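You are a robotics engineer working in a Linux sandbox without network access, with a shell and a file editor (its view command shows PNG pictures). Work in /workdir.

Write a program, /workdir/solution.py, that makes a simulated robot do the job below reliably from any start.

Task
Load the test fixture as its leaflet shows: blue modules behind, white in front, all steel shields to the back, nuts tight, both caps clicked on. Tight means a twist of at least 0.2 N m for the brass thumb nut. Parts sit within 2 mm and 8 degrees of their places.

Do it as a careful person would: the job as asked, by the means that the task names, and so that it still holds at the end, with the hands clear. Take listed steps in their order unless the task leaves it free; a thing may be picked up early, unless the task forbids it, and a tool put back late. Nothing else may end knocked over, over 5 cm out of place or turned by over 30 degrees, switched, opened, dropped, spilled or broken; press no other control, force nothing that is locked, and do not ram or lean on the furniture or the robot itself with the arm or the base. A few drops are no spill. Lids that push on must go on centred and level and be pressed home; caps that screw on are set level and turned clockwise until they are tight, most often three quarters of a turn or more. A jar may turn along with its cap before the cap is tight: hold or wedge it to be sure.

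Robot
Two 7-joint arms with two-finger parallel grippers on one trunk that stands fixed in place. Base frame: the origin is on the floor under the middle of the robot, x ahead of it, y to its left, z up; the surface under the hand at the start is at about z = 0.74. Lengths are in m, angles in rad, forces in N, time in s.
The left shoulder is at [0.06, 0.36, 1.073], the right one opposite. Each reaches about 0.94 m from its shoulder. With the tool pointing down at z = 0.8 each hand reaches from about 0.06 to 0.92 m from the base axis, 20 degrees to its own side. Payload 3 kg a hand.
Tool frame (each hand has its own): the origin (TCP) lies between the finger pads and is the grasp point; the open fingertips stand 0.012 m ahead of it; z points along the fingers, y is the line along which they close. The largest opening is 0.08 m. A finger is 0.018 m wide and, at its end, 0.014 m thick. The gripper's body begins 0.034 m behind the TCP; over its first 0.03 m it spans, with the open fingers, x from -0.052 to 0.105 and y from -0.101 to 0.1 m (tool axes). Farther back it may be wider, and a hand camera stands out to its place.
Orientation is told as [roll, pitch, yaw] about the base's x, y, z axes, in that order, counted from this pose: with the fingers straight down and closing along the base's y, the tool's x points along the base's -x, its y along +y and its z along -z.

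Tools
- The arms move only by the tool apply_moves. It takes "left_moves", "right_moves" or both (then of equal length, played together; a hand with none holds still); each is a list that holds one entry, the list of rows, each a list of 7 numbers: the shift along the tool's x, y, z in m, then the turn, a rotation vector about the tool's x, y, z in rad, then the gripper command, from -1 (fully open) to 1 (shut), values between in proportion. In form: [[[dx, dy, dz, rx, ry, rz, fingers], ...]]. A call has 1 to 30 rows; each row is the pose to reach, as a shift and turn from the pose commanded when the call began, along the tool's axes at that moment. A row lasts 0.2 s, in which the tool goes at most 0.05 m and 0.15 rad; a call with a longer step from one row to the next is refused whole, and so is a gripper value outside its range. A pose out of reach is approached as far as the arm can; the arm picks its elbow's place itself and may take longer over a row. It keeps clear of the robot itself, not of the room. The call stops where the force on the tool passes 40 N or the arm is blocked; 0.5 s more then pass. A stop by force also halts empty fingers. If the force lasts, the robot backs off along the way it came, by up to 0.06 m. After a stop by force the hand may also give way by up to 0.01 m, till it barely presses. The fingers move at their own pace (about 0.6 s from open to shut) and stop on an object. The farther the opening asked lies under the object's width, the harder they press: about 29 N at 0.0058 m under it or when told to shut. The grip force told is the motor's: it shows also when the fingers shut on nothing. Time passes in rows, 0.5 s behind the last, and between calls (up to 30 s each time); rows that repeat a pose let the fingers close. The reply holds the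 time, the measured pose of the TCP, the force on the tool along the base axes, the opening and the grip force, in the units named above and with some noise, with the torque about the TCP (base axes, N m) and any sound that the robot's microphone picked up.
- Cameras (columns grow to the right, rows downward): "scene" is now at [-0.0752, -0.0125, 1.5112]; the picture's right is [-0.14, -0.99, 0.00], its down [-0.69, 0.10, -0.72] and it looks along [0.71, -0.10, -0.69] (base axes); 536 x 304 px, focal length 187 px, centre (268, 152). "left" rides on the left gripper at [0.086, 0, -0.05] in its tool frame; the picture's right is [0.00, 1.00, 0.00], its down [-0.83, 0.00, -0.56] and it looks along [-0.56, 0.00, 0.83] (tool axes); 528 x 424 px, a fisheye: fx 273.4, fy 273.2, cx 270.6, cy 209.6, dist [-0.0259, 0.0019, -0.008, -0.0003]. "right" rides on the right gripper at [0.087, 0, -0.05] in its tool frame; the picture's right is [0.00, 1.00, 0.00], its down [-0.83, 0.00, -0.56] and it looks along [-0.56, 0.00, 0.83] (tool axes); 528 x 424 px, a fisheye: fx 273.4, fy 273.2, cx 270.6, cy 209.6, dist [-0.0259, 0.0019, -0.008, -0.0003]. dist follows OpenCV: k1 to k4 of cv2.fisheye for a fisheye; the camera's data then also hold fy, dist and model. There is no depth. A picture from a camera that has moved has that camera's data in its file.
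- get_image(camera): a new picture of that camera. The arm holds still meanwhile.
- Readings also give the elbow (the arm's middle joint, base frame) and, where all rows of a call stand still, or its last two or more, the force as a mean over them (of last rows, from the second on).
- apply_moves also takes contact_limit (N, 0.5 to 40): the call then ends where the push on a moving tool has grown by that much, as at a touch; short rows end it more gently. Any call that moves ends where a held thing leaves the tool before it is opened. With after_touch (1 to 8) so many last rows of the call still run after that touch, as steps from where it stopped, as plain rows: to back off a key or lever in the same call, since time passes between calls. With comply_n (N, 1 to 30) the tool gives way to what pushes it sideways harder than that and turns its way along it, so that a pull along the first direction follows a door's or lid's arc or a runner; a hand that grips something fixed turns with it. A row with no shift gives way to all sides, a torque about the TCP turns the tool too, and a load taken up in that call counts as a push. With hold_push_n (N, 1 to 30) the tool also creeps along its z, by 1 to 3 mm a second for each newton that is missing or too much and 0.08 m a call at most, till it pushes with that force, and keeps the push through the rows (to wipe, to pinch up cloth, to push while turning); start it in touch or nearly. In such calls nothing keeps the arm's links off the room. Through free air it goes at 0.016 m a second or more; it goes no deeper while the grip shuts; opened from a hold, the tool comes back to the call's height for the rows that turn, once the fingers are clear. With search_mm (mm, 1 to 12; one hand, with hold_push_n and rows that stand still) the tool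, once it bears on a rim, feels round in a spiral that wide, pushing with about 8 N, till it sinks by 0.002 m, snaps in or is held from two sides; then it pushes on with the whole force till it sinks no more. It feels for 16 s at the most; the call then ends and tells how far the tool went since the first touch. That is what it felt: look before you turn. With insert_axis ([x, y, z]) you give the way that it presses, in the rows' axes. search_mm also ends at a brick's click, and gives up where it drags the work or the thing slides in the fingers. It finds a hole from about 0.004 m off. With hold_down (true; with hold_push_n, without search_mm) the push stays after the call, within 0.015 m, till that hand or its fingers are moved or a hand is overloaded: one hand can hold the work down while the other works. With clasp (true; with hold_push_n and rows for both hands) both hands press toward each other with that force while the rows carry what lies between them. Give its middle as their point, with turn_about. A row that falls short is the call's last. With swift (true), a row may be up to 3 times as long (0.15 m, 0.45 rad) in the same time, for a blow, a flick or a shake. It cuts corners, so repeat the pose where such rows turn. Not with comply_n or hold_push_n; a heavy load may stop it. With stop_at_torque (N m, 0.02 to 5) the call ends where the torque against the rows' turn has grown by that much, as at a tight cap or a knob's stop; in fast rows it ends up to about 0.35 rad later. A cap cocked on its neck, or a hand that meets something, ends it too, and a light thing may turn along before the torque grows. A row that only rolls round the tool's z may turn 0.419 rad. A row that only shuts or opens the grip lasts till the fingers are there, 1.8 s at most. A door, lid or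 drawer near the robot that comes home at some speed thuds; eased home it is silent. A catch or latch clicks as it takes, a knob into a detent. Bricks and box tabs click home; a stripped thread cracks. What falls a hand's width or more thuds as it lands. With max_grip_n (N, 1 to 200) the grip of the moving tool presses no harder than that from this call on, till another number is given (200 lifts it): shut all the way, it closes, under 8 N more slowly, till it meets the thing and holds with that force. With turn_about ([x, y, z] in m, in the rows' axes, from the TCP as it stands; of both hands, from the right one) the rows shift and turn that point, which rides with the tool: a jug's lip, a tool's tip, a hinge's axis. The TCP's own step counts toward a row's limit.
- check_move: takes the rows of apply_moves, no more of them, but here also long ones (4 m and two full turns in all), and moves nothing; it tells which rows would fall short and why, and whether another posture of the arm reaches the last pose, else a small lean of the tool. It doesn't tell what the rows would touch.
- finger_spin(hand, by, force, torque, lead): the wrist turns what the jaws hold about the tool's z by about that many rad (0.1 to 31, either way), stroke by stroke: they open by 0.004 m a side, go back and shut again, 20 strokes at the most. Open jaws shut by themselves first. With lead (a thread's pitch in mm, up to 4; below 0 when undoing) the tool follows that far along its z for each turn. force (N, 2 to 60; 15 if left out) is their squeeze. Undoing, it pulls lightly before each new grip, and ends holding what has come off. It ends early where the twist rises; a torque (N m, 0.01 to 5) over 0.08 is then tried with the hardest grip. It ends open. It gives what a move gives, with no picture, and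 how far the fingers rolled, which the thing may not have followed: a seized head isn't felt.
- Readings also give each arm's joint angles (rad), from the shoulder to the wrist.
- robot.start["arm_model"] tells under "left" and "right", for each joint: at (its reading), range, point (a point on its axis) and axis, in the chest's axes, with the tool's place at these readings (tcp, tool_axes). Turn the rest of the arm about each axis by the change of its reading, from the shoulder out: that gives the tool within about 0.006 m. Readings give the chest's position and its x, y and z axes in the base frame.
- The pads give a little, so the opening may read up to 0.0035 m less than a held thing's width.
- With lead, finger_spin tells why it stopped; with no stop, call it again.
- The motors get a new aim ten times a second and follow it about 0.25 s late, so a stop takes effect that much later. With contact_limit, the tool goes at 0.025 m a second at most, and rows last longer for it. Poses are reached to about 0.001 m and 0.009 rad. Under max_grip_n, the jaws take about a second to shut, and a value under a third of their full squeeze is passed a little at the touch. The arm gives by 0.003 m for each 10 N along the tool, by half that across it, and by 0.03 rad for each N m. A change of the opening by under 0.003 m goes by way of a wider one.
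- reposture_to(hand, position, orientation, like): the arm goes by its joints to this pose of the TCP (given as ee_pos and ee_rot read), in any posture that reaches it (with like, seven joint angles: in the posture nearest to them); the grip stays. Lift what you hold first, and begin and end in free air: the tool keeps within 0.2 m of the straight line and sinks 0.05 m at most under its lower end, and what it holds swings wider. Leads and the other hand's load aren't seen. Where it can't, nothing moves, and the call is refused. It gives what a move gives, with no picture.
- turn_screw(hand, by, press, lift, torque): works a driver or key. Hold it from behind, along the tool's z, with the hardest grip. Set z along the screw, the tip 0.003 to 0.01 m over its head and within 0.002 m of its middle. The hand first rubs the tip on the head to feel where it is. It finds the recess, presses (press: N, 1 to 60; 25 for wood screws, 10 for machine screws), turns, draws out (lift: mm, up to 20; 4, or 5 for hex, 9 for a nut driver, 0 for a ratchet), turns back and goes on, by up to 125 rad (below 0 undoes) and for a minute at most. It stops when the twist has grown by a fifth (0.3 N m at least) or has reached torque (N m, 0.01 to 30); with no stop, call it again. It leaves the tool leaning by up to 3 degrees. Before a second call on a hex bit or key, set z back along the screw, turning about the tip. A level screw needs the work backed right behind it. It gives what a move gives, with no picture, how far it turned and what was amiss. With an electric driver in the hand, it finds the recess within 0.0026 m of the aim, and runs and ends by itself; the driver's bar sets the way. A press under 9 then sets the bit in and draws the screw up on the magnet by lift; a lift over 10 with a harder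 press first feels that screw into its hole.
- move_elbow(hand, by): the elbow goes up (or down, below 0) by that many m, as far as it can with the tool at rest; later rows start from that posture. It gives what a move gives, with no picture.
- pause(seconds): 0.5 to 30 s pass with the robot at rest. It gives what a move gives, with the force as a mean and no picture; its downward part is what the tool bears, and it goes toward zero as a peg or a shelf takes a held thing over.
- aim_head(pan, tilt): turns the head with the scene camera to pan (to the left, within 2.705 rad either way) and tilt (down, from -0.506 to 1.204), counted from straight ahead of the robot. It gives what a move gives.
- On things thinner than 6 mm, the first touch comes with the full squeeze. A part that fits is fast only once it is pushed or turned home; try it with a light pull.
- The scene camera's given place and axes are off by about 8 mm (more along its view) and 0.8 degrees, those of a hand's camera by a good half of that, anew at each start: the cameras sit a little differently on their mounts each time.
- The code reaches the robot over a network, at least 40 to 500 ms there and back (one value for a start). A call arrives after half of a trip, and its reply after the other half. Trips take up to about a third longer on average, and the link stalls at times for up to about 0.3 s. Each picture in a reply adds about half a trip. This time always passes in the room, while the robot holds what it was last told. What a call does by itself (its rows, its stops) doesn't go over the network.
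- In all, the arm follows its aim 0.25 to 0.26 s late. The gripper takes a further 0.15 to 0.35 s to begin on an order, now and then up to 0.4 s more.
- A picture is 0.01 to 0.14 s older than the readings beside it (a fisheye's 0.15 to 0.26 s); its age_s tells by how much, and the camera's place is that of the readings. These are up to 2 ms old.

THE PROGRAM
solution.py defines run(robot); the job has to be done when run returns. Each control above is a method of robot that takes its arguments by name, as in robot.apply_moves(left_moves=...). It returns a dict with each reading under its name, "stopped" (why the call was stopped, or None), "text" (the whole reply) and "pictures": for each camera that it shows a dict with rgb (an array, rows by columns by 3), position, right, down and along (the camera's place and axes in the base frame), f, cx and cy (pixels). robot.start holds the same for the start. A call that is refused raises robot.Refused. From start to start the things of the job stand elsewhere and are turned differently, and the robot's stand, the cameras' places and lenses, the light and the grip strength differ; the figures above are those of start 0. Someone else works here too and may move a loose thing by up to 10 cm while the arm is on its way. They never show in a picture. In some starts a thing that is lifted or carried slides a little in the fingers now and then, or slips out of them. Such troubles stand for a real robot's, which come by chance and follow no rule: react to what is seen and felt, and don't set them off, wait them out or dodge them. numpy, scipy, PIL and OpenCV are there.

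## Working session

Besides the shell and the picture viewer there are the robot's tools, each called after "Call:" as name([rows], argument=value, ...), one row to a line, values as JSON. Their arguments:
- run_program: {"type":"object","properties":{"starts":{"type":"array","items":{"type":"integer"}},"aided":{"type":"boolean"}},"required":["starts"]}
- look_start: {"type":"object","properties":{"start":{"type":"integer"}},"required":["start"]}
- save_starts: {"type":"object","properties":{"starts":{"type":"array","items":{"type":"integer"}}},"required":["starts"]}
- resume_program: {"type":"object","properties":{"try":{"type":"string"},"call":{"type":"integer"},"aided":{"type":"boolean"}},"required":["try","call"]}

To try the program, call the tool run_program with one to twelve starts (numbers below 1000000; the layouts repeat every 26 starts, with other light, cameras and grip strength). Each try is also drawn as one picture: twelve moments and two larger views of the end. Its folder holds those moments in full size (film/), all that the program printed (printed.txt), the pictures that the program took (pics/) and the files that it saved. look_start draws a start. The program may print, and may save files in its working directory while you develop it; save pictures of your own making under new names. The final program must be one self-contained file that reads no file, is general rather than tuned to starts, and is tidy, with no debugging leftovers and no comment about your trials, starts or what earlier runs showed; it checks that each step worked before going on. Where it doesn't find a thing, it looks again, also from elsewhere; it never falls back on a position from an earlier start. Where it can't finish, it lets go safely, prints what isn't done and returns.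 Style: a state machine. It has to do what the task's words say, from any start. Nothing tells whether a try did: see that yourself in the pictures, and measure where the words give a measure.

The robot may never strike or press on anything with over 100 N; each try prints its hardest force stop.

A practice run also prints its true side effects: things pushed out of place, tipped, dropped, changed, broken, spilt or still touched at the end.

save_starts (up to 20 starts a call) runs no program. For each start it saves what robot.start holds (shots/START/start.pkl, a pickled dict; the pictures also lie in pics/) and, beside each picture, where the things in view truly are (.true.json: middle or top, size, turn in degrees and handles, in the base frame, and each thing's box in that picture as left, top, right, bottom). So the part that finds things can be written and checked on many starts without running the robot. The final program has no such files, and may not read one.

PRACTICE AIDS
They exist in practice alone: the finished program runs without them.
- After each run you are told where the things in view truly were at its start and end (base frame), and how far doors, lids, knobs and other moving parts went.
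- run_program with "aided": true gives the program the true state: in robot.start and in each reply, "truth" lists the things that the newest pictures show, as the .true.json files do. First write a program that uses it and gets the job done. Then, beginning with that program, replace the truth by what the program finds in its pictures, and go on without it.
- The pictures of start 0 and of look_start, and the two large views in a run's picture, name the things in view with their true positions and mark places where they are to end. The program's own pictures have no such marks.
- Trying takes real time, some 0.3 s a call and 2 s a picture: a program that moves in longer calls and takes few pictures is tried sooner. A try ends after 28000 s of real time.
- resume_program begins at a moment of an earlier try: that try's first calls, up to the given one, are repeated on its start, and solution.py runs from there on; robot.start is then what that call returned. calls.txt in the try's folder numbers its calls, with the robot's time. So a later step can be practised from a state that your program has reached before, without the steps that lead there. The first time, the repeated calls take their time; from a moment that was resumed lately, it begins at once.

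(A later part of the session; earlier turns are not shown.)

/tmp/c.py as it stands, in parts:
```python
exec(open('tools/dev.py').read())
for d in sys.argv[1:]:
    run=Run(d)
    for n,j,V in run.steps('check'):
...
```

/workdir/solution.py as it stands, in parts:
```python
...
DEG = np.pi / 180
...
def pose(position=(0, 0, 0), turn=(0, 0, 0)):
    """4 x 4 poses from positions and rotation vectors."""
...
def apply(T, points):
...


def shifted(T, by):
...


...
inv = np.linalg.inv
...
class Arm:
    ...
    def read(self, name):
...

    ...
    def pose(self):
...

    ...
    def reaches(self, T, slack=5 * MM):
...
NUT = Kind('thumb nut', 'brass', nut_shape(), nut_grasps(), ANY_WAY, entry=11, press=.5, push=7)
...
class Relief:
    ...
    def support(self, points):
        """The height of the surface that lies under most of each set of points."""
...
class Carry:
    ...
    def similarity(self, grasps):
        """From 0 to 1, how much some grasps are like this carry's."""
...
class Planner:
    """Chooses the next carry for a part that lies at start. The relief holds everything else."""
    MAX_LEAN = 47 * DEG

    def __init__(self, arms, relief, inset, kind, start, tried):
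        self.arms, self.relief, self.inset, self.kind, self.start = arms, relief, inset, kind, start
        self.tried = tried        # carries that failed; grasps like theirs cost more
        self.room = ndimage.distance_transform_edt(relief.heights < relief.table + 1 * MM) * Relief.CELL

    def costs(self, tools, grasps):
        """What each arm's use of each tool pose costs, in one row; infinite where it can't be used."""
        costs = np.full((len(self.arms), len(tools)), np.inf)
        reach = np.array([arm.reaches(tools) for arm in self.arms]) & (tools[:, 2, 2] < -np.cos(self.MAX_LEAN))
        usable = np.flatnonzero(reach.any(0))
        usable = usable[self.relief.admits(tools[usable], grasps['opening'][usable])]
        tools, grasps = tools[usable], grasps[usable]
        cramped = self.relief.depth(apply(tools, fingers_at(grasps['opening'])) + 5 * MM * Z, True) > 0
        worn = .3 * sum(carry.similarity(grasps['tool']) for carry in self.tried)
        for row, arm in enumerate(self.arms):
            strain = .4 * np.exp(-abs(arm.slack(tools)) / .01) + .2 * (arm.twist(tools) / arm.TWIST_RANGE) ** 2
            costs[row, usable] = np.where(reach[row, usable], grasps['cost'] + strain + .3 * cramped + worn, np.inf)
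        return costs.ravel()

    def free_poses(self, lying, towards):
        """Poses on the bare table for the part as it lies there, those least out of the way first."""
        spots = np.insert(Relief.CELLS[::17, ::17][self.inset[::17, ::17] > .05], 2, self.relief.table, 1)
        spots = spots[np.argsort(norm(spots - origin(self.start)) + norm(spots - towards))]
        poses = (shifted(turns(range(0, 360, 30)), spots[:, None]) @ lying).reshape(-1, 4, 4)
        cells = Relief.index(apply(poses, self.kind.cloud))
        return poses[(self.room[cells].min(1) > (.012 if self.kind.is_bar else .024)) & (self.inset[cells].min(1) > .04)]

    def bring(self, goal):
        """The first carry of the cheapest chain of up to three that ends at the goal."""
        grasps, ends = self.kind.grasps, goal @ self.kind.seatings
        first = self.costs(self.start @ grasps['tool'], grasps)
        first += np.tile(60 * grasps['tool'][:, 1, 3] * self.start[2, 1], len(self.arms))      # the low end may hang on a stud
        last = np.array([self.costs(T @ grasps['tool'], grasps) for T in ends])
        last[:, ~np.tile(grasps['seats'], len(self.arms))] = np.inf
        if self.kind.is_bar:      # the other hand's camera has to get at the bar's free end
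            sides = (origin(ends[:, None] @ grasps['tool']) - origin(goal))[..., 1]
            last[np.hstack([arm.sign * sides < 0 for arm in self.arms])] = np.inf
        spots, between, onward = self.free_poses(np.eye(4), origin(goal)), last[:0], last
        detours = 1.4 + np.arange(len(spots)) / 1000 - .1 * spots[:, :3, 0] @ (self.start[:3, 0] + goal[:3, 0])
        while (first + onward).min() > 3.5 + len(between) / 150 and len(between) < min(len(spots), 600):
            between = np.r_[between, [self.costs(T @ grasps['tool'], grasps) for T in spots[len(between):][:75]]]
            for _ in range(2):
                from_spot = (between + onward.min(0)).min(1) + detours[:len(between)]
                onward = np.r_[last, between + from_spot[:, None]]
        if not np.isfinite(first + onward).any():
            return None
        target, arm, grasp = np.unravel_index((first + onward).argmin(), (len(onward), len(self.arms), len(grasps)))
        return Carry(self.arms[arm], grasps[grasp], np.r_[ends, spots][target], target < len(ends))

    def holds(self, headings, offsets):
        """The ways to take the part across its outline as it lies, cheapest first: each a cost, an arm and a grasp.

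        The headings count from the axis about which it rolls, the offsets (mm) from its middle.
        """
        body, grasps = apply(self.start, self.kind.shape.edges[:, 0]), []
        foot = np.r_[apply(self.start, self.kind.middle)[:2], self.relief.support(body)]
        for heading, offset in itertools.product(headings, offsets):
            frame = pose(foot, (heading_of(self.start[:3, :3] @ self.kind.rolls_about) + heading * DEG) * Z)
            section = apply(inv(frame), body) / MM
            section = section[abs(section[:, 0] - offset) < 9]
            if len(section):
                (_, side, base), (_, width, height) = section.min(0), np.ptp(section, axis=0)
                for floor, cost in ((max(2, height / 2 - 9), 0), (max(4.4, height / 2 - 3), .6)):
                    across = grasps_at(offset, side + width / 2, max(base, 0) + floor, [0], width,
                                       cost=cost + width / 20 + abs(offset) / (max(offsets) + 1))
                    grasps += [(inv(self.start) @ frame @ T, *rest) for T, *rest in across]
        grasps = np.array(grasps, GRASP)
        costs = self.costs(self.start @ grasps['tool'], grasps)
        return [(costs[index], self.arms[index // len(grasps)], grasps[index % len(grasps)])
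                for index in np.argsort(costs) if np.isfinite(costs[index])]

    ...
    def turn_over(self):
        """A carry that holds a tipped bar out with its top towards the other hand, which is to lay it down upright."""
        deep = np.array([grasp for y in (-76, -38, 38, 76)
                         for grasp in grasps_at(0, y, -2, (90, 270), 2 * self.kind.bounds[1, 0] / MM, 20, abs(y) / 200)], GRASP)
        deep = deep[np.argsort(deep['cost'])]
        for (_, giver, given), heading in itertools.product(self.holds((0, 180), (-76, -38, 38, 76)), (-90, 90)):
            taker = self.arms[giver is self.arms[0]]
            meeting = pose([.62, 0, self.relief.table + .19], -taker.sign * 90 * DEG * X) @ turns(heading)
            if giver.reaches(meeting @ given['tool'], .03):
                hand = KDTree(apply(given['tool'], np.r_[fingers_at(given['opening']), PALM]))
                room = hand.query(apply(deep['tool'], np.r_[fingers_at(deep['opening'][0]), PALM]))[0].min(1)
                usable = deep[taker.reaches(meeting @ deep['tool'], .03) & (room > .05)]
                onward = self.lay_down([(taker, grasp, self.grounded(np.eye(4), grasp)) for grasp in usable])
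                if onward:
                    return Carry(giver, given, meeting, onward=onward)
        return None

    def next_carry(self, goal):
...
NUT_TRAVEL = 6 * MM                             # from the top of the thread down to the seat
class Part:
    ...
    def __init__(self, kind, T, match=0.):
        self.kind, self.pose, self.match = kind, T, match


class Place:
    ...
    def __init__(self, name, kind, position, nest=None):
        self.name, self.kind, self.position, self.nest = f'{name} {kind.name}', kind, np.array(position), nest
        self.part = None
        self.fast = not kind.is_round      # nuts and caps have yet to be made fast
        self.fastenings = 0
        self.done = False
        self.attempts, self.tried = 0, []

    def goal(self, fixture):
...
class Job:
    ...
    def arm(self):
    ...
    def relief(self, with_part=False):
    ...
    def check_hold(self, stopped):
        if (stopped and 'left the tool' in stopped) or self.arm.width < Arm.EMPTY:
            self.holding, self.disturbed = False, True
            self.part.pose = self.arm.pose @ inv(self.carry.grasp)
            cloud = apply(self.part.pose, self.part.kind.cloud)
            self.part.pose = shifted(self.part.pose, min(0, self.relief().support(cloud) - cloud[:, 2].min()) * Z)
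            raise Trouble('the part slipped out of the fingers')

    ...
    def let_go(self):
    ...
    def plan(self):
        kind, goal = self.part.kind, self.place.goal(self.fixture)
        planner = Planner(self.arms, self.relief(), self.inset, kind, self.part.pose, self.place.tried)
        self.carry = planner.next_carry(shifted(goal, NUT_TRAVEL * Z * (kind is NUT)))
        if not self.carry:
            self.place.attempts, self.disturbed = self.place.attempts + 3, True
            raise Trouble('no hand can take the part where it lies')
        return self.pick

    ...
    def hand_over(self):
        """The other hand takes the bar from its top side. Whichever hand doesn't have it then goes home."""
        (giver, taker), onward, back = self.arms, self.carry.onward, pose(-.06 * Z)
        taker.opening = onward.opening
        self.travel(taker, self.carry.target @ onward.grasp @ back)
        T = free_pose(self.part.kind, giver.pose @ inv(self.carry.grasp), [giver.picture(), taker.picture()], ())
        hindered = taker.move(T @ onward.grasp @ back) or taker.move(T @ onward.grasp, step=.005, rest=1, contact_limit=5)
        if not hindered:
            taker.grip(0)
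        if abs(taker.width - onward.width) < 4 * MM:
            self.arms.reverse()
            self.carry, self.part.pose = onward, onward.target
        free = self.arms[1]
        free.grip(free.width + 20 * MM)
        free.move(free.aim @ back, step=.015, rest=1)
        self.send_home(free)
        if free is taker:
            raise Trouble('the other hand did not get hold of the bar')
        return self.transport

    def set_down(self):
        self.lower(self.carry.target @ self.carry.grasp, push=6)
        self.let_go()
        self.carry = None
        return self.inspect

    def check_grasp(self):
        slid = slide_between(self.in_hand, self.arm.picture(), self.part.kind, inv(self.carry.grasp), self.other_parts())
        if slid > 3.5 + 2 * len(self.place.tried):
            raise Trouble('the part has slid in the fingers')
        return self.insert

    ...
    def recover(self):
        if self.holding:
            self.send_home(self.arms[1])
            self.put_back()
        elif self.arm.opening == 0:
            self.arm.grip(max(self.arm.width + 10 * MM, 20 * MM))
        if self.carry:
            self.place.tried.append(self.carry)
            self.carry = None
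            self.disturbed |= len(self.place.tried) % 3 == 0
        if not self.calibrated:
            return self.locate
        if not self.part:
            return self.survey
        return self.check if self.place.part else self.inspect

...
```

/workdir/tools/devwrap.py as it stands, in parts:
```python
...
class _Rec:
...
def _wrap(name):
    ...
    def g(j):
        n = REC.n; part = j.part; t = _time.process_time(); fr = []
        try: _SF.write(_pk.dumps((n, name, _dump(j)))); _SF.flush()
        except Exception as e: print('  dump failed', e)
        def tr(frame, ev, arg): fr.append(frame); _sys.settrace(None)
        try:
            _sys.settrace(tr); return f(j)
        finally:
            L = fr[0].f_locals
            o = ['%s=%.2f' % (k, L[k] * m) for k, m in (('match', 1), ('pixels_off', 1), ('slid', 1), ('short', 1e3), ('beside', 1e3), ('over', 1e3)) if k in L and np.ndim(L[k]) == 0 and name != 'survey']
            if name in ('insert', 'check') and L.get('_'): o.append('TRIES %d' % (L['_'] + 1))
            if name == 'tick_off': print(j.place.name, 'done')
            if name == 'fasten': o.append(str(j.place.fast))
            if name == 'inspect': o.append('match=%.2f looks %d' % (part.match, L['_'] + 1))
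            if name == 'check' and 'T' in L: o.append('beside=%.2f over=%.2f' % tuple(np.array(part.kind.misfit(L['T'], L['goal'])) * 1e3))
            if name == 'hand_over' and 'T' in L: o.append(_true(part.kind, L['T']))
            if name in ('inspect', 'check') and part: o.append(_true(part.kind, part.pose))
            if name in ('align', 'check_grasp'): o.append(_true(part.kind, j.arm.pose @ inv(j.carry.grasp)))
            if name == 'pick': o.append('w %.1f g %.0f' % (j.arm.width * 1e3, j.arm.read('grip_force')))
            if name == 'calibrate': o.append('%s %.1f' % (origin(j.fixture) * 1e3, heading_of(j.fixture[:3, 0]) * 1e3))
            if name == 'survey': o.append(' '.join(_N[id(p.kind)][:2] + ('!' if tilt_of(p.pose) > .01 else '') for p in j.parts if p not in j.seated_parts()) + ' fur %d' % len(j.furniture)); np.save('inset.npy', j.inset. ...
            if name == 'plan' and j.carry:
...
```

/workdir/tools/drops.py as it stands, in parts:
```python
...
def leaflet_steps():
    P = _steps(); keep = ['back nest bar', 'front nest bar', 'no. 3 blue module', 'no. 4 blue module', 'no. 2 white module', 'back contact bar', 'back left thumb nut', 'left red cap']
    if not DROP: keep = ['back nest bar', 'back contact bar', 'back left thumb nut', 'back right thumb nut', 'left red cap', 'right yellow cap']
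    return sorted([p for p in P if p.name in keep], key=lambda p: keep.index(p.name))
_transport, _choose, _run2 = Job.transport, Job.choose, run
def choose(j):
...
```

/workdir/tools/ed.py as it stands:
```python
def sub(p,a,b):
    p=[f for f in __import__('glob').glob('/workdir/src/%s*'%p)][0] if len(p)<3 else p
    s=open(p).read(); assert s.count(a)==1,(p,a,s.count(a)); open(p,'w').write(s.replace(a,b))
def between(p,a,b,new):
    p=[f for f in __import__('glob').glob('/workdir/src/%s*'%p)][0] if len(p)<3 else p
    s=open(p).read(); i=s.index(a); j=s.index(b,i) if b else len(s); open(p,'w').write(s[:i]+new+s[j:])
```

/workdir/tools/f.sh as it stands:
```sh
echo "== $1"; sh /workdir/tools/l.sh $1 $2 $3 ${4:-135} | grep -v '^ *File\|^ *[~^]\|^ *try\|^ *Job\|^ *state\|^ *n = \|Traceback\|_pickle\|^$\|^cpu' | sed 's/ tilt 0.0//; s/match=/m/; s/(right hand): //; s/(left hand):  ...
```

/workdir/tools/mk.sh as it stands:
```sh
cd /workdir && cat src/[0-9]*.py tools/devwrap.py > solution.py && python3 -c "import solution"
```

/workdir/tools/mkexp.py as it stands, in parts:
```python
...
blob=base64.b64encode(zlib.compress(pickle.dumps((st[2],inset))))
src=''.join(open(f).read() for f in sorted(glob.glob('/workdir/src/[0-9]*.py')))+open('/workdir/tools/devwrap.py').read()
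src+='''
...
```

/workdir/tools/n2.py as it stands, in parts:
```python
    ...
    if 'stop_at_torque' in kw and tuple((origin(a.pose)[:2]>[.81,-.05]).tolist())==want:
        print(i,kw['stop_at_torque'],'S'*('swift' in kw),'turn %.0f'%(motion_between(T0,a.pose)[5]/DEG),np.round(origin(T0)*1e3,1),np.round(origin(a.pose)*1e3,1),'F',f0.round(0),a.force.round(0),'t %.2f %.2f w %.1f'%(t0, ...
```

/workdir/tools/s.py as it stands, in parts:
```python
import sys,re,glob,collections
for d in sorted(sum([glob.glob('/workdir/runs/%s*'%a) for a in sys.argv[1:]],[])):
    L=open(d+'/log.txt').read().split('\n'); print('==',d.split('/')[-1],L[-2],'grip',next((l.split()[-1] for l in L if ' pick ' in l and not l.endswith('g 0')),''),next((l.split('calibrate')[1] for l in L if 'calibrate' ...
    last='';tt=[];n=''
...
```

```bash
cd /workdir && cat > tools/g.py <<'EOF'
# compact log: python3 tools/g.py RUN FROM TO
import sys,re,glob
d=sorted(glob.glob('/workdir/runs/%s*'%sys.argv[1]))[0]; a,b=(int(x) for x in sys.argv[2:4]) if sys.argv[2:] else (0,1e9); n=0
for l in open(d+'/log.txt'):
    m=re.match(r' +#(\d+)',l); n=int(m.group(1)) if m else n
    if not a<=n<=b or re.match(r' *(File|[~^]|try|Job|state|n = )|Traceback',l): continue
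    l=re.sub(r'-\d+ t\d+ c\d+','',l.strip()); l=re.sub(r'(?<![=\d])(-?\d+)\.\d*',r'\1',l); l=re.sub(r' +',' ',l)
    for x,y in (('match=0',''),('[ ','['),(' ]',']'),(' tilt 0',''),(' t0',''),('yaw ','y'),('tilt ','t'),('looks ','L'),(' at ',' '),('pixels_off=','px'),('(right hand): ',''),('(left hand): ',''),('-0','0'),('the force on the tool','force')): l=l.replace(x,y)
    print(l[:130])
EOF
python3 tools/s.py 037 | cut -c1-150
```

```text
== 037_start52 cpu 380 calls 793 grip 31  [732.3 -51.2 753.8] -0.4 picks 21 touch 4 retries 0
  #91 DROP front nest bar  [ 777.9 -210.7  844.6]
  #91 front nest bar: the part slipped out of the fingers
  #226 DROP no. 3 blue module  [797.6 153.8 785.8]
  #226 no. 3 blue module: the part slipped out of the fingers
  #312 DROP no. 4 blue module  [780.   71.4 827.1]
  #312 no. 4 blue module: the part slipped out of the fingers
  #392 DROP no. 2 white module  [728.2  12.1 797. ]
  #392 no. 2 white module: the part slipped out of the fingers
  #466 DROP back contact bar  [ 763.3 -293.8  837. ]
  #466 back contact bar: the part slipped out of the fingers
  #528 DROP back left thumb nut  [831.2  90.  826.1]
  #528 back left thumb nut: the part slipped out of the fingers
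  #738 DROP left red cap  [632.5 -24.1 788.2]
  #738 left red cap: the part slipped out of the fingers
  #787 The fixture is loaded.
  nuts 6.3:r!w36w33 | snaps 1 | other sounds []
== 037_start59 cpu 508 calls 622 grip 32  [732.4 -50.2 754.4] -0.5 picks 16 touch 1 retries 0
  #105 DROP front nest bar  [ 761.6 -243.5  805.6]
  #105 front nest bar: the part slipped out of the fingers
  #180 DROP no. 3 blue module  [705.3  99.5 788.2]
  #180 no. 3 blue module: the part slipped out of the fingers
  #255 DROP no. 4 blue module  [758.5  76.7 825.7]
  #255 no. 4 blue module: the part slipped out of the fingers
  #330 DROP no. 2 white module  [777.6 -89.  797.3]
  #330 no. 2 white module: the part slipped out of the fingers
  #374 no. 2 white module: the fingers met something on the way down
  #387 no. 2 white module: the part seems to have been moved
  #441 DROP back contact bar tip [ 833.7 -140.8  867.5]
  #441 back contact bar: the part slipped out of the fingers
  #475 back contact bar: no hand can take the part where it lies
  #611 Not done: back contact bar, back left thumb nut, left red cap.
  nuts | snaps 0 | other sounds []
== 037_start62 cpu 253 calls 566 grip 21  [732.6 -49.7 753.2] -0.3 picks 25 touch 14 retries 0
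  #100 DROP front nest bar  [ 860.2 -380.6  816.9]
  #100 front nest bar: the part slipped out of the fingers
  #175 DROP no. 3 blue module  [848.2 -48.9 796.6]
  #175 no. 3 blue module: the part slipped out of the fingers
  #284 DROP no. 4 blue module  [753.5  20.2 799.7]
  #284 no. 4 blue module: the part slipped out of the fingers
  #347 DROP no. 2 white module  [644.1  56.9 783.1]
  #347 no. 2 white module: the part slipped out of the fingers
  #384 no. 2 white module: the fingers met something on the way down
  #560 Not done: no. 2 white module, back contact bar, back left thumb nut, left red cap.
  nuts | snaps 0 | other sounds []
== 037_start67 cpu 348 calls 857 grip 29  [733.2 -51.2 753.8] -1.3 picks 25 touch 5 retries 0
  #91 DROP front nest bar  [ 843.1 -376.2  841.9]
  #91 front nest bar: the part slipped out of the fingers
  #165 DROP no. 3 blue module tip [781.9  20.3 844.2]
  #165 no. 3 blue module: the part slipped out of the fingers
  #272 no. 4 blue module: the part seems to have been moved
  #307 DROP no. 4 blue module  [656.  121.2 785.3]
  #307 no. 4 blue module: the part slipped out of the fingers
  #380 DROP no. 2 white module  [770.  -71.7 796. ]
  #380 no. 2 white module: the part slipped out of the fingers
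  #421 no. 2 white module: the fingers met something on the way down
  #461 DROP back contact bar tip [ 773.9 -228.6  863.7]
  #461 back contact bar: the part slipped out of the fingers
  #512 back contact bar: the other hand did not get hold of the bar
  #583 DROP back left thumb nut  [804.  106.  826.5]
  #583 back left thumb nut: the part slipped out of the fingers
  #592 back left thumb nut: the part is not where it was
  #794 DROP left red cap  [732.5   1.8 800.5]
  #794 left red cap: the part slipped out of the fingers
  #851 The fixture is loaded.
  nuts 6.3:r!w26w38 | snaps 1 | other sounds []
== 037_start68 cpu 300 calls 823 grip 40  [733.  -51.4 754.2] -1.5 picks 22 touch 2 retries 0
  #68 back nest bar: the part seems to have been moved
  #141 DROP front nest bar  [ 806.5 -343.8  843.4]
  #141 front nest bar: the part slipped out of the fingers
  #208 DROP no. 3 blue module  [818.6 232.5 784. ]
  #208 no. 3 blue module: the part slipped out of the fingers
  #282 no. 4 blue module: the part slipped out of the fingers
  #314 DROP no. 4 blue module  [827.7  13.8 801.4]
  #314 no. 4 blue module: the part slipped out of the fingers
  #409 DROP no. 2 white module  [766.9 -71.4 795.5]
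  #409 no. 2 white module: the part slipped out of the fingers
  #483 DROP back contact bar  [ 757.2 -348.7  815.5]
  #483 back contact bar: the part slipped out of the fingers
  #544 DROP back left thumb nut  [778.1  58.3 825.9]
  #544 back left thumb nut: the part slipped out of the fingers
  #760 DROP left red cap  [672.  -10.  792.6]
  #760 left red cap: the part slipped out of the fingers
  #817 The fixture is loaded.
  nuts 6.3:r!w42w40 | snaps 1 | other sounds []
== 037_start69 cpu 312 calls 807 grip 20  [733.4 -50.5 753.8] -0.6 picks 22 touch 5 retries 1
  #93 DROP front nest bar  [ 827.8 -316.1  844.7]
  #93 front nest bar: the part slipped out of the fingers
  #175 DROP no. 3 blue module  [805.4  -7.2 794.8]
  #175 no. 3 blue module: the part slipped out of the fingers
  #283 DROP no. 4 blue module  [735.9 130.1 798. ]
  #283 no. 4 blue module: the part slipped out of the fingers
  #350 DROP no. 2 white module  [777.8 169.4 789.2]
  #350 no. 2 white module: the part slipped out of the fingers
  #389 no. 2 white module: the fingers met something on the way down
  #433 DROP back contact bar tip [ 783.2 -259.8  867. ]
  #433 back contact bar: the part slipped out of the fingers
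  #501 DROP back left thumb nut  [827.2  71.2 828.6]
  #501 back left thumb nut: the part slipped out of the fingers
  #511 back left thumb nut: the part is not where it was
  #736 DROP left red cap  [690.3 -36.7 798.9]
  #736 left red cap: the part slipped out of the fingers
  #775 left red cap: the fingers met something on the way down
  #801 The fixture is loaded.
  nuts 7.5:r!w26WWWWWWw26 | snaps 1 | other sounds []
```

```bash
cd /workdir && python3 tools/g.py 037_start52 91 160; echo; python3 tools/g.py 037_start59 330 480; echo; python3 tools/g.py 037_start62 347 440
```

```text
#91 plan right final head -10 z [0 0] [0 122 21] -> [776 -51] 180
#91 pick px0.20 w 23 g 30
DROP front nest bar [777 -210 844]
front nest bar: the part slipped out of the fingers
#99 inspect .72 L2 [804 -175 757] y179 t177 TRUE[0 0 0] y-1 t177
#107 survey NE! CO BL BL NU WH RE fur 2
#125 inspect .74 L2 [804 -174 757] y179 t177 TRUE[0 0 1] y-1 t177
#134 plan right over head 89 z [0 -2] [0 -37 -4] -> [620 0] -45
#134 pick px0.66 w 33 g 31
#139 stopped in row 9 the held thin [0, 0, 0]
front nest bar: the part slipped out of the fingers
#140 inspect .73 L2 [804 -174 757] y-179 t177 TRUE[1 0 0] y0 t177
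#148 survey NE! CO BL BL NU WH RE fur 2

#330 plan right final head 89 z [20 0] [0 0 16] -> [776 -88] 0
#330 pick px2.47 w 14 g 32
DROP no. 2 white module [777 -89 797]
no. 2 white module: the part slipped out of the fingers
#340 inspect .69 L2 [738 -65 761] y43 t90 TRUE[0 0 0] y133 t90
#348 survey WH! CO NU RE fur 2
#365 inspect .65 L2 [736 -64 761] y-136 t93 TRUE[1 0 0] y133 t90
#374 plan right via head 44 z [0 -86] [0 7 3] -> [647 -149] -106
#379 stopped in row 9 the force on [0, 0, 0]
#374 pick px0.84 w 20 g 0
no. 2 white module: the fingers met something on the way down
#379 inspect .62 L2 [737 -64 761] y-137 t94 TRUE[0 0 0] y133 t90
#387 plan right via head 43 z [-19 -70] [0 9 3] -> [646 -150] -137
#387 pick px2.63 w 20 g 0
no. 2 white module: the part seems to have been moved
#389 inspect .61 L2 [738 -65 761] y43 t90 TRUE[0 0 0] y133 t90
#397 survey CO NU WH RE fur 2
#415 inspect .87 L1 [775 303 747] y178 TRUE[0 0 0] y179
#419 plan left final head -1 z [20 0] [0 0 16] -> [776 -88] 0
#419 pick px0.78 w 14 g 31
#426 check_grasp slid=0.00 [776 -89 775] y0 TRUE[0 0 0] y0
#427 insert short=0
#431 check .93 beside=0.62 over=0.00 [775 -88 765] y0 TRUE[0 0 0] y0
no. 2 white module done
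#435 inspect .94 L1 [728 -357 745] y176 TRUE[0 0 0] y-4
#441 plan right final head 85 z [-10 -9] [1 57 19] -> [848 -50] 180
#441 pick px0.24 w 15 g 30
DROP back contact bar tip [833 -140 867]
back contact bar: the part slipped out of the fingers
#450 inspect .79 L2 [899 -82 745] y-178 t179 TRUE[0 0 0] y1 t180
#458 survey CO! NU RE fur 2
#475 inspect .75 L2 [899 -82 745] y-178 t180 TRUE[0 0 1] y1 t180
back contact bar: no hand can take the part where it lies

#347 plan left via head -7 z [0 0] [0 0 13] -> [644 56] 90
#347 pick px0.36 w 14 g 21
DROP no. 2 white module [644 56 783]
no. 2 white module: the part slipped out of the fingers
#355 inspect .95 L2 [693 116 742] y150 TRUE[0 0 1] y151
#363 survey WH CO NU RE fur 2
#380 inspect .63 L1 [693 116 742] y150 TRUE[0 0 1] y151
#384 plan left final head -29 z [25 0] [0 0 16] -> [778 -88] 0
#388 stopped in row 6 the force on t [0, 0, 1]
#384 pick px2.42 w 25 g 0
no. 2 white module: the fingers met something on the way down
#388 inspect .74 L1 [692 116 742] y150 TRUE[0 0 1] y151
#392 plan left final head -29 z [25 0] [0 0 16] -> [778 -88] 0
#395 stopped in row 5 the force on t [0, 0, 0]
#392 pick px0.63 w 25 g 0
no. 2 white module: the fingers met something on the way down
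#395 inspect .80 L1 [693 116 742] y151 TRUE[0 0 1] y151
#399 survey WH CO NU RE fur 2
#416 inspect .67 L1 [693 116 742] y150 TRUE[0 0 1] y151
#420 plan left final head -29 z [25 0] [0 0 16] -> [778 -88] 0
#424 stopped in row 6 the force on t [0, 0, 0]
#420 pick px1.96 w 26 g 0
no. 2 white module: the fingers met something on the way down
#424 inspect .69 L1 [693 116 742] y150 TRUE[0 0 1] y151
#428 plan left final head -29 z [25 0] [0 0 16] -> [778 -88] 0
#431 stopped in row 6 the force on t [0, 0, 0]
#428 pick px1.07 w 26 g 0
no. 2 white module: the fingers met something on the way down
#431 inspect .76 L1 [693 116 742] y151 TRUE[0 0 1] y151
#435 plan left final head -29 z [25 0] [0 0 16] -> [778 -88] 0
#438 stopped in row 6 the force on t [0, 0, 0]
#435 pick px0.58 w 26 g 0
no. 2 white module: the fingers met something on the way down
#438 inspect .78 L1 [693 116 742] y150 TRUE[0 0 1] y151
```

```bash
cd /workdir && python3 tools/g.py 037_start67 400 640; echo; python3 tools/g.py 037_start69 350 400;  python3 tools/g.py 037_start69 760 790
```

```text
#417 inspect .68 L1 [745 -16 757] y32 TRUE[-1 1 0] y31
#421 plan left via head -163 z [33 -8] [0 0 17] -> [678 124] 122
#424 stopped in row 9 the force on t [0, 0, 1]
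#421 pick px1.83 w 30 g 0
no. 2 white module: the fingers met something on the way down
#424 inspect .89 L1 [744 -16 757] y31 TRUE[0 1 0] y31
#428 plan left via head -178 z [37 -20] [0 0 16] -> [678 124] 92
#428 pick px0.30 w 14 g 29
#436 inspect .86 L1 [676 117 743] y63 TRUE[0 1 0] y64
#440 plan left final head -117 z [25 0] [0 0 16] -> [777 -89] 0
#440 pick px0.71 w 14 g 29
#446 check_grasp slid=1.00 [776 -90 776] y0 TRUE[0 0 2] y1 t1
#447 insert short=0
#451 check .96 beside=0.45 over=0.00 [778 -89 765] y0 TRUE[-1 0 0] y1
no. 2 white module done
#455 inspect .76 L1 [714 -345 745] y170 TRUE[0 0 0] y-9
#461 plan right final head 78 z [-10 -14] [1 19 19] -> [849 -51] 180
#461 pick px2.27 w 15 g 29
DROP back contact bar tip [773 -228 863]
back contact bar: the part slipped out of the fingers
#470 inspect .67 L2 [794 -211 761] y143 t75 TRUE[0 0 0] y-16 t75
#478 survey CO! NU RE fur 2
#497 inspect .63 L2 [794 -211 761] y145 t74 TRUE[0 0 0] y-16 t75
#507 plan right over head 74 z [73 5] [-4 75 6] -> [620 0] 45
#507 pick px0.39 w 10 g 29
#512 hand_over [620 1 925] y-102 t109 TRUE[0 1 0] y269 t106
back contact bar: the other hand did not get hold of the bar
#523 inspect .71 L2 [794 -211 760] y51 t92 TRUE[0 0 0] y-15 t94
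#531 plan right over head 74 z [70 -19] [-7 37 5] -> [620 0] 45
#531 pick px1.31 w 10 g 28
#536 hand_over [617 4 926] y-160 t91 TRUE[3 1 0] y-90 t88
#549 inspect .85 L2 [643 87 753] y0 t3 TRUE[0 0 1] y180 t4
#557 plan right final head 88 z [10 4] [-1 -95 18] -> [849 -51] 0
#557 pick px0.83 w 15 g 29
#564 align .71 [850 -52 821] y0 TRUE[0 1 0] y179 t3
#570 insert short=0.72
#574 check .94 beside=0.55 over=0.00 [849 -50 776] y0 TRUE[0 0 0] y180
back contact bar done
#578 inspect .80 L1 [695 196 747] y0
#583 plan left final head -40 z [15 -12] [0 0 16] -> [849 70] 10
#583 pick px1.20 w 25 g 29
DROP back left thumb nut [804 106 826]
back left thumb nut: the part slipped out of the fingers
#592 inspect .03 L2 [803 106 747] y6
back left thumb nut: the part is not where it was
#600 survey NU RE fur 2
#618 inspect .80 L1 [585 96 747] y0
#622 plan left final head -100 z [-3 -19] [0 0 16] -> [849 70] 70
#622 pick px3.91 w 25 g 30
#629 check_grasp slid=0.00 [850 70 808] y69 TRUE[0 0 0] y78
#632 stopped in row 8 the force on t [0, 0, 0]
#630 insert short=0.60
#634 check .90 beside=0.39 over=6.00 [849 70 794] y0 TRUE[0 0 0] y78
tighten left 87 turns 6 r! w26 w38
#638 fasten True

#350 plan left final head 8 z [20 0] [0 0 16] -> [777 -89] 0
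#350 pick px0.42 w 14 g 20
DROP no. 2 white module [777 169 789]
no. 2 white module: the part slipped out of the fingers
#359 inspect .92 L2 [783 258 747] y-172 TRUE[14 -20 3] y-1 t90 TRUE[0 0 0] y187
#367 survey WH CO NU RE fur 2
#384 inspect .81 L1 [783 258 747] y-171 TRUE[14 -20 3] y-1 t90 TRUE[0 0 0] y187
#389 plan left via head 8 z [-5 0] [0 0 14] -> [678 124] 90
#392 stopped in row 6 the force on t [0, 0, 0]
#389 pick px0.90 w 25 g 0
no. 2 white module: the fingers met something on the way down
#392 inspect .86 L1 [783 258 747] y-172 TRUE[14 -20 3] y130 t90 TRUE[0 0 0] y187
#396 plan left via head -83 z [0 -10] [0 0 15] -> [678 124] 90
#396 pick px0.67 w 25 g 20
#771 inspect .81 L1 [637 -86 750] y0
#775 plan right final head 40 z [3 3] [0 0 19] -> [733 4] 30
#778 stopped in row 5 the force on [0, 0, 0]
#775 pick px0.40 w 31 g 0
left red cap: the fingers met something on the way down
#778 inspect .93 L1 [637 -87 750] y0
#782 plan left final head -20 z [0 0] [0 0 19] -> [733 4] -50
#782 pick px1.57 w 18 g 20
#789 check_grasp slid=0.00 [732 5 788] y-49 TRUE[0 0 0] y-51
#790 insert short=0
```

```bash
cd /workdir && python3 tools/c.py 037_start67 511 521 | cut -c1-230; python3 tools/c.py 037_start52 137 140 | cut -c1-250; python3 tools/g.py 037_start52 160 215; python3 tools/g.py 037_start68 275 314
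```

```text
511 r 2 dt1.5 [ 773.5 -284.5  758.7] [ 0. -0. 74.] err [-0.1  0.  -0.1  0.  -0.   0. ] slack 81 tw -23 q [-0.08, 0.98, 0.23, 1.42, -0.27, 0.78, -1.05] F [-0.  -0.1  0.3] w10.9 
512 r 24 dt5.5 [543.9   5.5 935.2] [-16.   5.  -1.] err [-0.8 -0.9 -1.3 -4.3 -0.9  2.3] slack 142 tw 87 q [0.6, 0.46, 0.1, 1.75, -0.2, 1.19, 0.81] F [-0.1  0.3 -0.9] w10.5 
513 l 24 dt6.1 [725.5  63.9 930.1] [-90.   0. -30.] err [-0.7 -0.6 -1.2  3.6 -2.8 -2. ] slack 10 tw -27 q [-0.18, 1.42, 0.78, 0.77, 0.66, 1.71, -0.4] F [-0.1 -0.2 -0.2] w35.8 
516 l 5 dt2.0 [724.2  61.8 917.1] [-98.  -3. -30.] err [ -0.8   6.5  19.1 199.8 -44.8  -2.7] slack -17 tw -29 q [-0.09, 1.62, 0.85, 0.47, 0.69, 1.85, -0.37] F [0.  0.3 0.7] w35.8 
517 l 2 dt1.4 [724.1  61.7 917.3] [-98.  -3. -30.] err [-0.1 -0.1  0.2  0.   0.   0. ] slack 1 tw -28 q [-0.09, 1.62, 0.85, 0.47, 0.69, 1.85, -0.37] F [ 0.1 -0.3 -0. ] w56.1 
518 l 5 dt1.2 [724.5  65.  916.7] [-98.  -3. -30.] err [-29.8 -47.9   7.6  -2.2   0.1   2.9] slack -27 tw -28 q [-0.11, 1.63, 0.91, 0.48, 0.63, 1.84, -0.37] F [-0.2  0.7  1. ] w56.1 
519 l 25 dt5.7 [702.3 598.9 980.1] [-0.  0. -0.] err [ 2.3 -1.1  0.1 -2.   6.  -7. ] slack 113 tw -24 q [-0.37, 0.5, 0.01, 1.59, -0.01, 1.05, -0.36] F [-0.1  0.1 -0. ] w56.1 
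520 r 18 dt4.4 [ 773.  -285.3  771.3] [-0. -0. 74.] err [-0.8  0.1  0.1  4.7 -3.  -3.4] slack 83 tw -23 q [-0.08, 0.94, 0.22, 1.44, -0.26, 0.78, -1.06] F [ 0.   0.1 -0.2] w10.5 
521 r 9 dt2.4 [ 774.  -284.2  759.7] [-0. -1. 74.] err [ 0.9  1.   0.5  6.7 -3.1  0.7] slack 82 tw -23 q [-0.08, 0.97, 0.22, 1.43, -0.25, 0.76, -1.06] F [-0.2 -0.7  1.5] w10.5 
137 r 9 dt2.9 [ 804.  -212.8  768.5] [-0.  0. 89.] err [ 0.1 -0.1  0.8 -0.1 -0.1  1.9] slack 42 tw -33 q [-0.09, 1.14, 0.45, 1.14, -0.51, 0.96, -1.15] F [ 0.2 -0.5 -0.5] w44.8 
138 r 2 dt2.1 [ 804.  -212.9  768.6] [-0.  0. 89.] err [ 0.  -0.1  0.1 -2.   0.   0. ] slack 42 tw -33 q [-0.09, 1.14, 0.45, 1.14, -0.51, 0.96, -1.15] F [-0.6  0.   0.2] w33.8 
139 r 30 dt2.7 [ 798.1 -207.8  831.2] [ 0. -2. 88.] err [  215.7  -203.5   -98.1 -1170.5 -1207.2  1125.4] slack 234 tw 28 q [-0.15, 1.02, 0.52, 1.23, -0.49, 1.01, -1.11] F [ 0.5 -0.8 -0.3] w0.0 ): the held thing left the tool; the comma
140 r 2 dt1.7 [ 798.1 -207.5  831.4] [ 0. -2. 88.] err [-0.   0.3  0.2  0.  -0.   2. ] slack 54 tw -32 q [-0.15, 1.02, 0.52, 1.23, -0.49, 1.01, -1.11] F [ 0.  -0.2  0.2] w20.1 
#166 inspect .71 L2 [804 -174 757] y-179 t177 TRUE[1 0 0] y0 t177
#175 plan right over head -270 z [0 12] [0 -37 -5] -> [620 0] -45
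#175 pick px0.48 w 33 g 31
#181 hand_over [620 6 928] y-84 t88 TRUE[0 0 1] y-90 t90
#192 stopped in row 5 the force on t [0, 0, 0]
#194 inspect .78 L2 [644 -47 763] y179 t6 TRUE[0 1 0] y180 t7
#202 plan left final head 0 z [-5 0] [0 -122 22] -> [776 -51] 180
#202 pick px0.31 w 23 g 31
#208 align .74 [776 -52 825] y180 TRUE[0 0 0] y180
#214 insert short=0.28
#277 inspect .91 L1 [822 335 747] y16 TRUE[-1 0 0] y18
#282 plan left via head 17 z [0 0] [0 0 13] -> [712 158] 0
#282 pick px1.13 w 13 g 40
no. 4 blue module: the part slipped out of the fingers
#288 inspect .82 L1 [711 157 743] y0 TRUE[0 1 0] y0
#292 survey BL CO NU WH RE fur 2
#309 inspect .92 L1 [711 157 743] y0 TRUE[0 1 0] y0
#314 plan right final head -180 z [30 0] [0 0 16] -> [849 -13] 0
#314 pick px3.56 w 14 g 40
DROP no. 4 blue module [827 13 801]
no. 4 blue module: the part slipped out of the fingers
```

```bash
cd /workdir && cat > /tmp/e5.py <<'EOF'
exec(open('/workdir/tools/ed.py').read())
sub('6','''        worn = .3 * sum(carry.similarity(grasps['tool']) for carry in self.tried)
''','')
sub('6',"strain + .3 * cramped + worn,","strain + .3 * cramped,")
sub('6','''    def free_poses(self''','''    def picking_costs(self, grasps):
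        """The costs of taking the part where it lies: more for grasps like those that failed, less at a bar's low end."""
        extra = 60 * grasps['tool'][:, 1, 3] * self.start[2, 1] + sum(carry.similarity(grasps['tool']) for carry in self.tried)
        return self.costs(self.start @ grasps['tool'], grasps) + np.tile(extra, len(self.arms))

    def free_poses(self''')
between('6',"        first = self.costs(self.start @ grasps['tool'], grasps)\n        first +=","        last = np.array","        first = self.picking_costs(grasps)\n")
sub('6',"        costs = self.costs(self.start @ grasps['tool'], grasps)\n","        costs = self.picking_costs(grasps)\n")
between('6','    """Chooses the next carry for a part','        self.room =','''    """Chooses the next carry for a part. The relief holds everything else."""
    MAX_LEAN = 47 * DEG
    STAND_OFF = pose(-.06 * Z)      # from a bar that changes hands

    def __init__(self, arms, relief, inset, part):
        self.arms, self.relief, self.inset = arms, relief, inset
        self.kind, self.start, self.tried = part.kind, part.pose, part.tried
''')
sub('6',"taker.reaches(meeting @ deep['tool'], .03)","taker.reaches(meeting @ deep['tool'] @ self.STAND_OFF, .05)")
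sub('6',"[.62, 0, self.relief.table + .19]","[.6, 0, self.relief.table + .19]")
sub('7',"self.carry.onward, pose(-.06 * Z)","self.carry.onward, Planner.STAND_OFF")
sub('7','''        kind, goal = self.part.kind, self.place.goal(self.fixture)
        planner = Planner(self.arms, self.relief(), self.inset, kind, self.part.pose, self.place.tried)
        self.carry = planner.next_carry(shifted(goal, NUT_TRAVEL * Z * (kind is NUT)))
''','''        goal = shifted(self.place.goal(self.fixture), NUT_TRAVEL * Z * (self.part.kind is NUT))
        self.carry = Planner(self.arms, self.relief(), self.inset, self.part).next_carry(goal)
''')
sub('7','''        self.kind, self.pose, self.match = kind, T, match
''','''        self.kind, self.pose, self.match = kind, T, match
        self.tried = []      # the carries that failed from where it lies
''')
sub('7',"        self.attempts, self.tried = 0, []\n","        self.attempts, self.failed_carries = 0, 0\n")
sub('7',"3.5 + 2 * len(self.place.tried)","3.5 + 2 * self.place.failed_carries")
sub('7','''            self.place.tried.append(self.carry)
            self.carry = None
            self.disturbed |= len(self.place.tried) % 3 == 0
''','''            self.part.tried.append(self.carry)
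            self.carry = None
            self.place.failed_carries += 1
            self.disturbed |= self.place.failed_carries % 3 == 0
''')
sub('7','''        self.let_go()
        self.carry = None
        return self.inspect
''','''        self.let_go()
        self.carry, self.part.tried = None, []
        return self.inspect
''')
sub('7','''            self.holding, self.disturbed = False, True
            self.part.pose = self.arm.pose @ inv(self.carry.grasp)
            cloud = apply(self.part.pose, self.part.kind.cloud)
            self.part.pose = shifted(self.part.pose, min(0, self.relief().support(cloud) - cloud[:, 2].min()) * Z)
''','''            T = self.arm.pose @ inv(self.carry.grasp)
            cloud = apply(T, self.part.kind.cloud)
            self.part.pose = shifted(T, min(0, self.relief().support(cloud) - cloud[:, 2].min()) * Z)
            self.holding, self.disturbed, self.carry, self.part.tried = False, True, None, []
''')
p='/workdir/tools/drops.py'
between(p,"    if not DROP: keep","_transport, _choose","""    for p in P:
        if p.name not in keep: p.done = p.fast = True
    return P
""")
p='/workdir/tools/devwrap.py'
sub(p,"if name in ('align', 'check_grasp'): o","if name in ('align', 'check_grasp') and j.carry: o")
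EOF
python3 /tmp/e5.py && sh tools/mk.sh && python3 tools/mock.py .2; grep -v '^  ' /tmp/mock/log.txt | sed 's/.*: //' | sort | uniq -c | sort -rn | grep -v ' done$' | head; tail -3 /tmp/mock/log.txt | cut -c1-200; grep -c DROP solution.py
```

```text
      9 the part seems to have been moved
      8 the fingers met something on the way down
      2 the part slipped out of the fingers
      2 the bar has slid in the fingers
      1 left red cap, right yellow cap.
      1 cpu 98 calls 1055
right yellow cap done
Not done: left red cap, right yellow cap.
cpu 98 calls 1055
0
```

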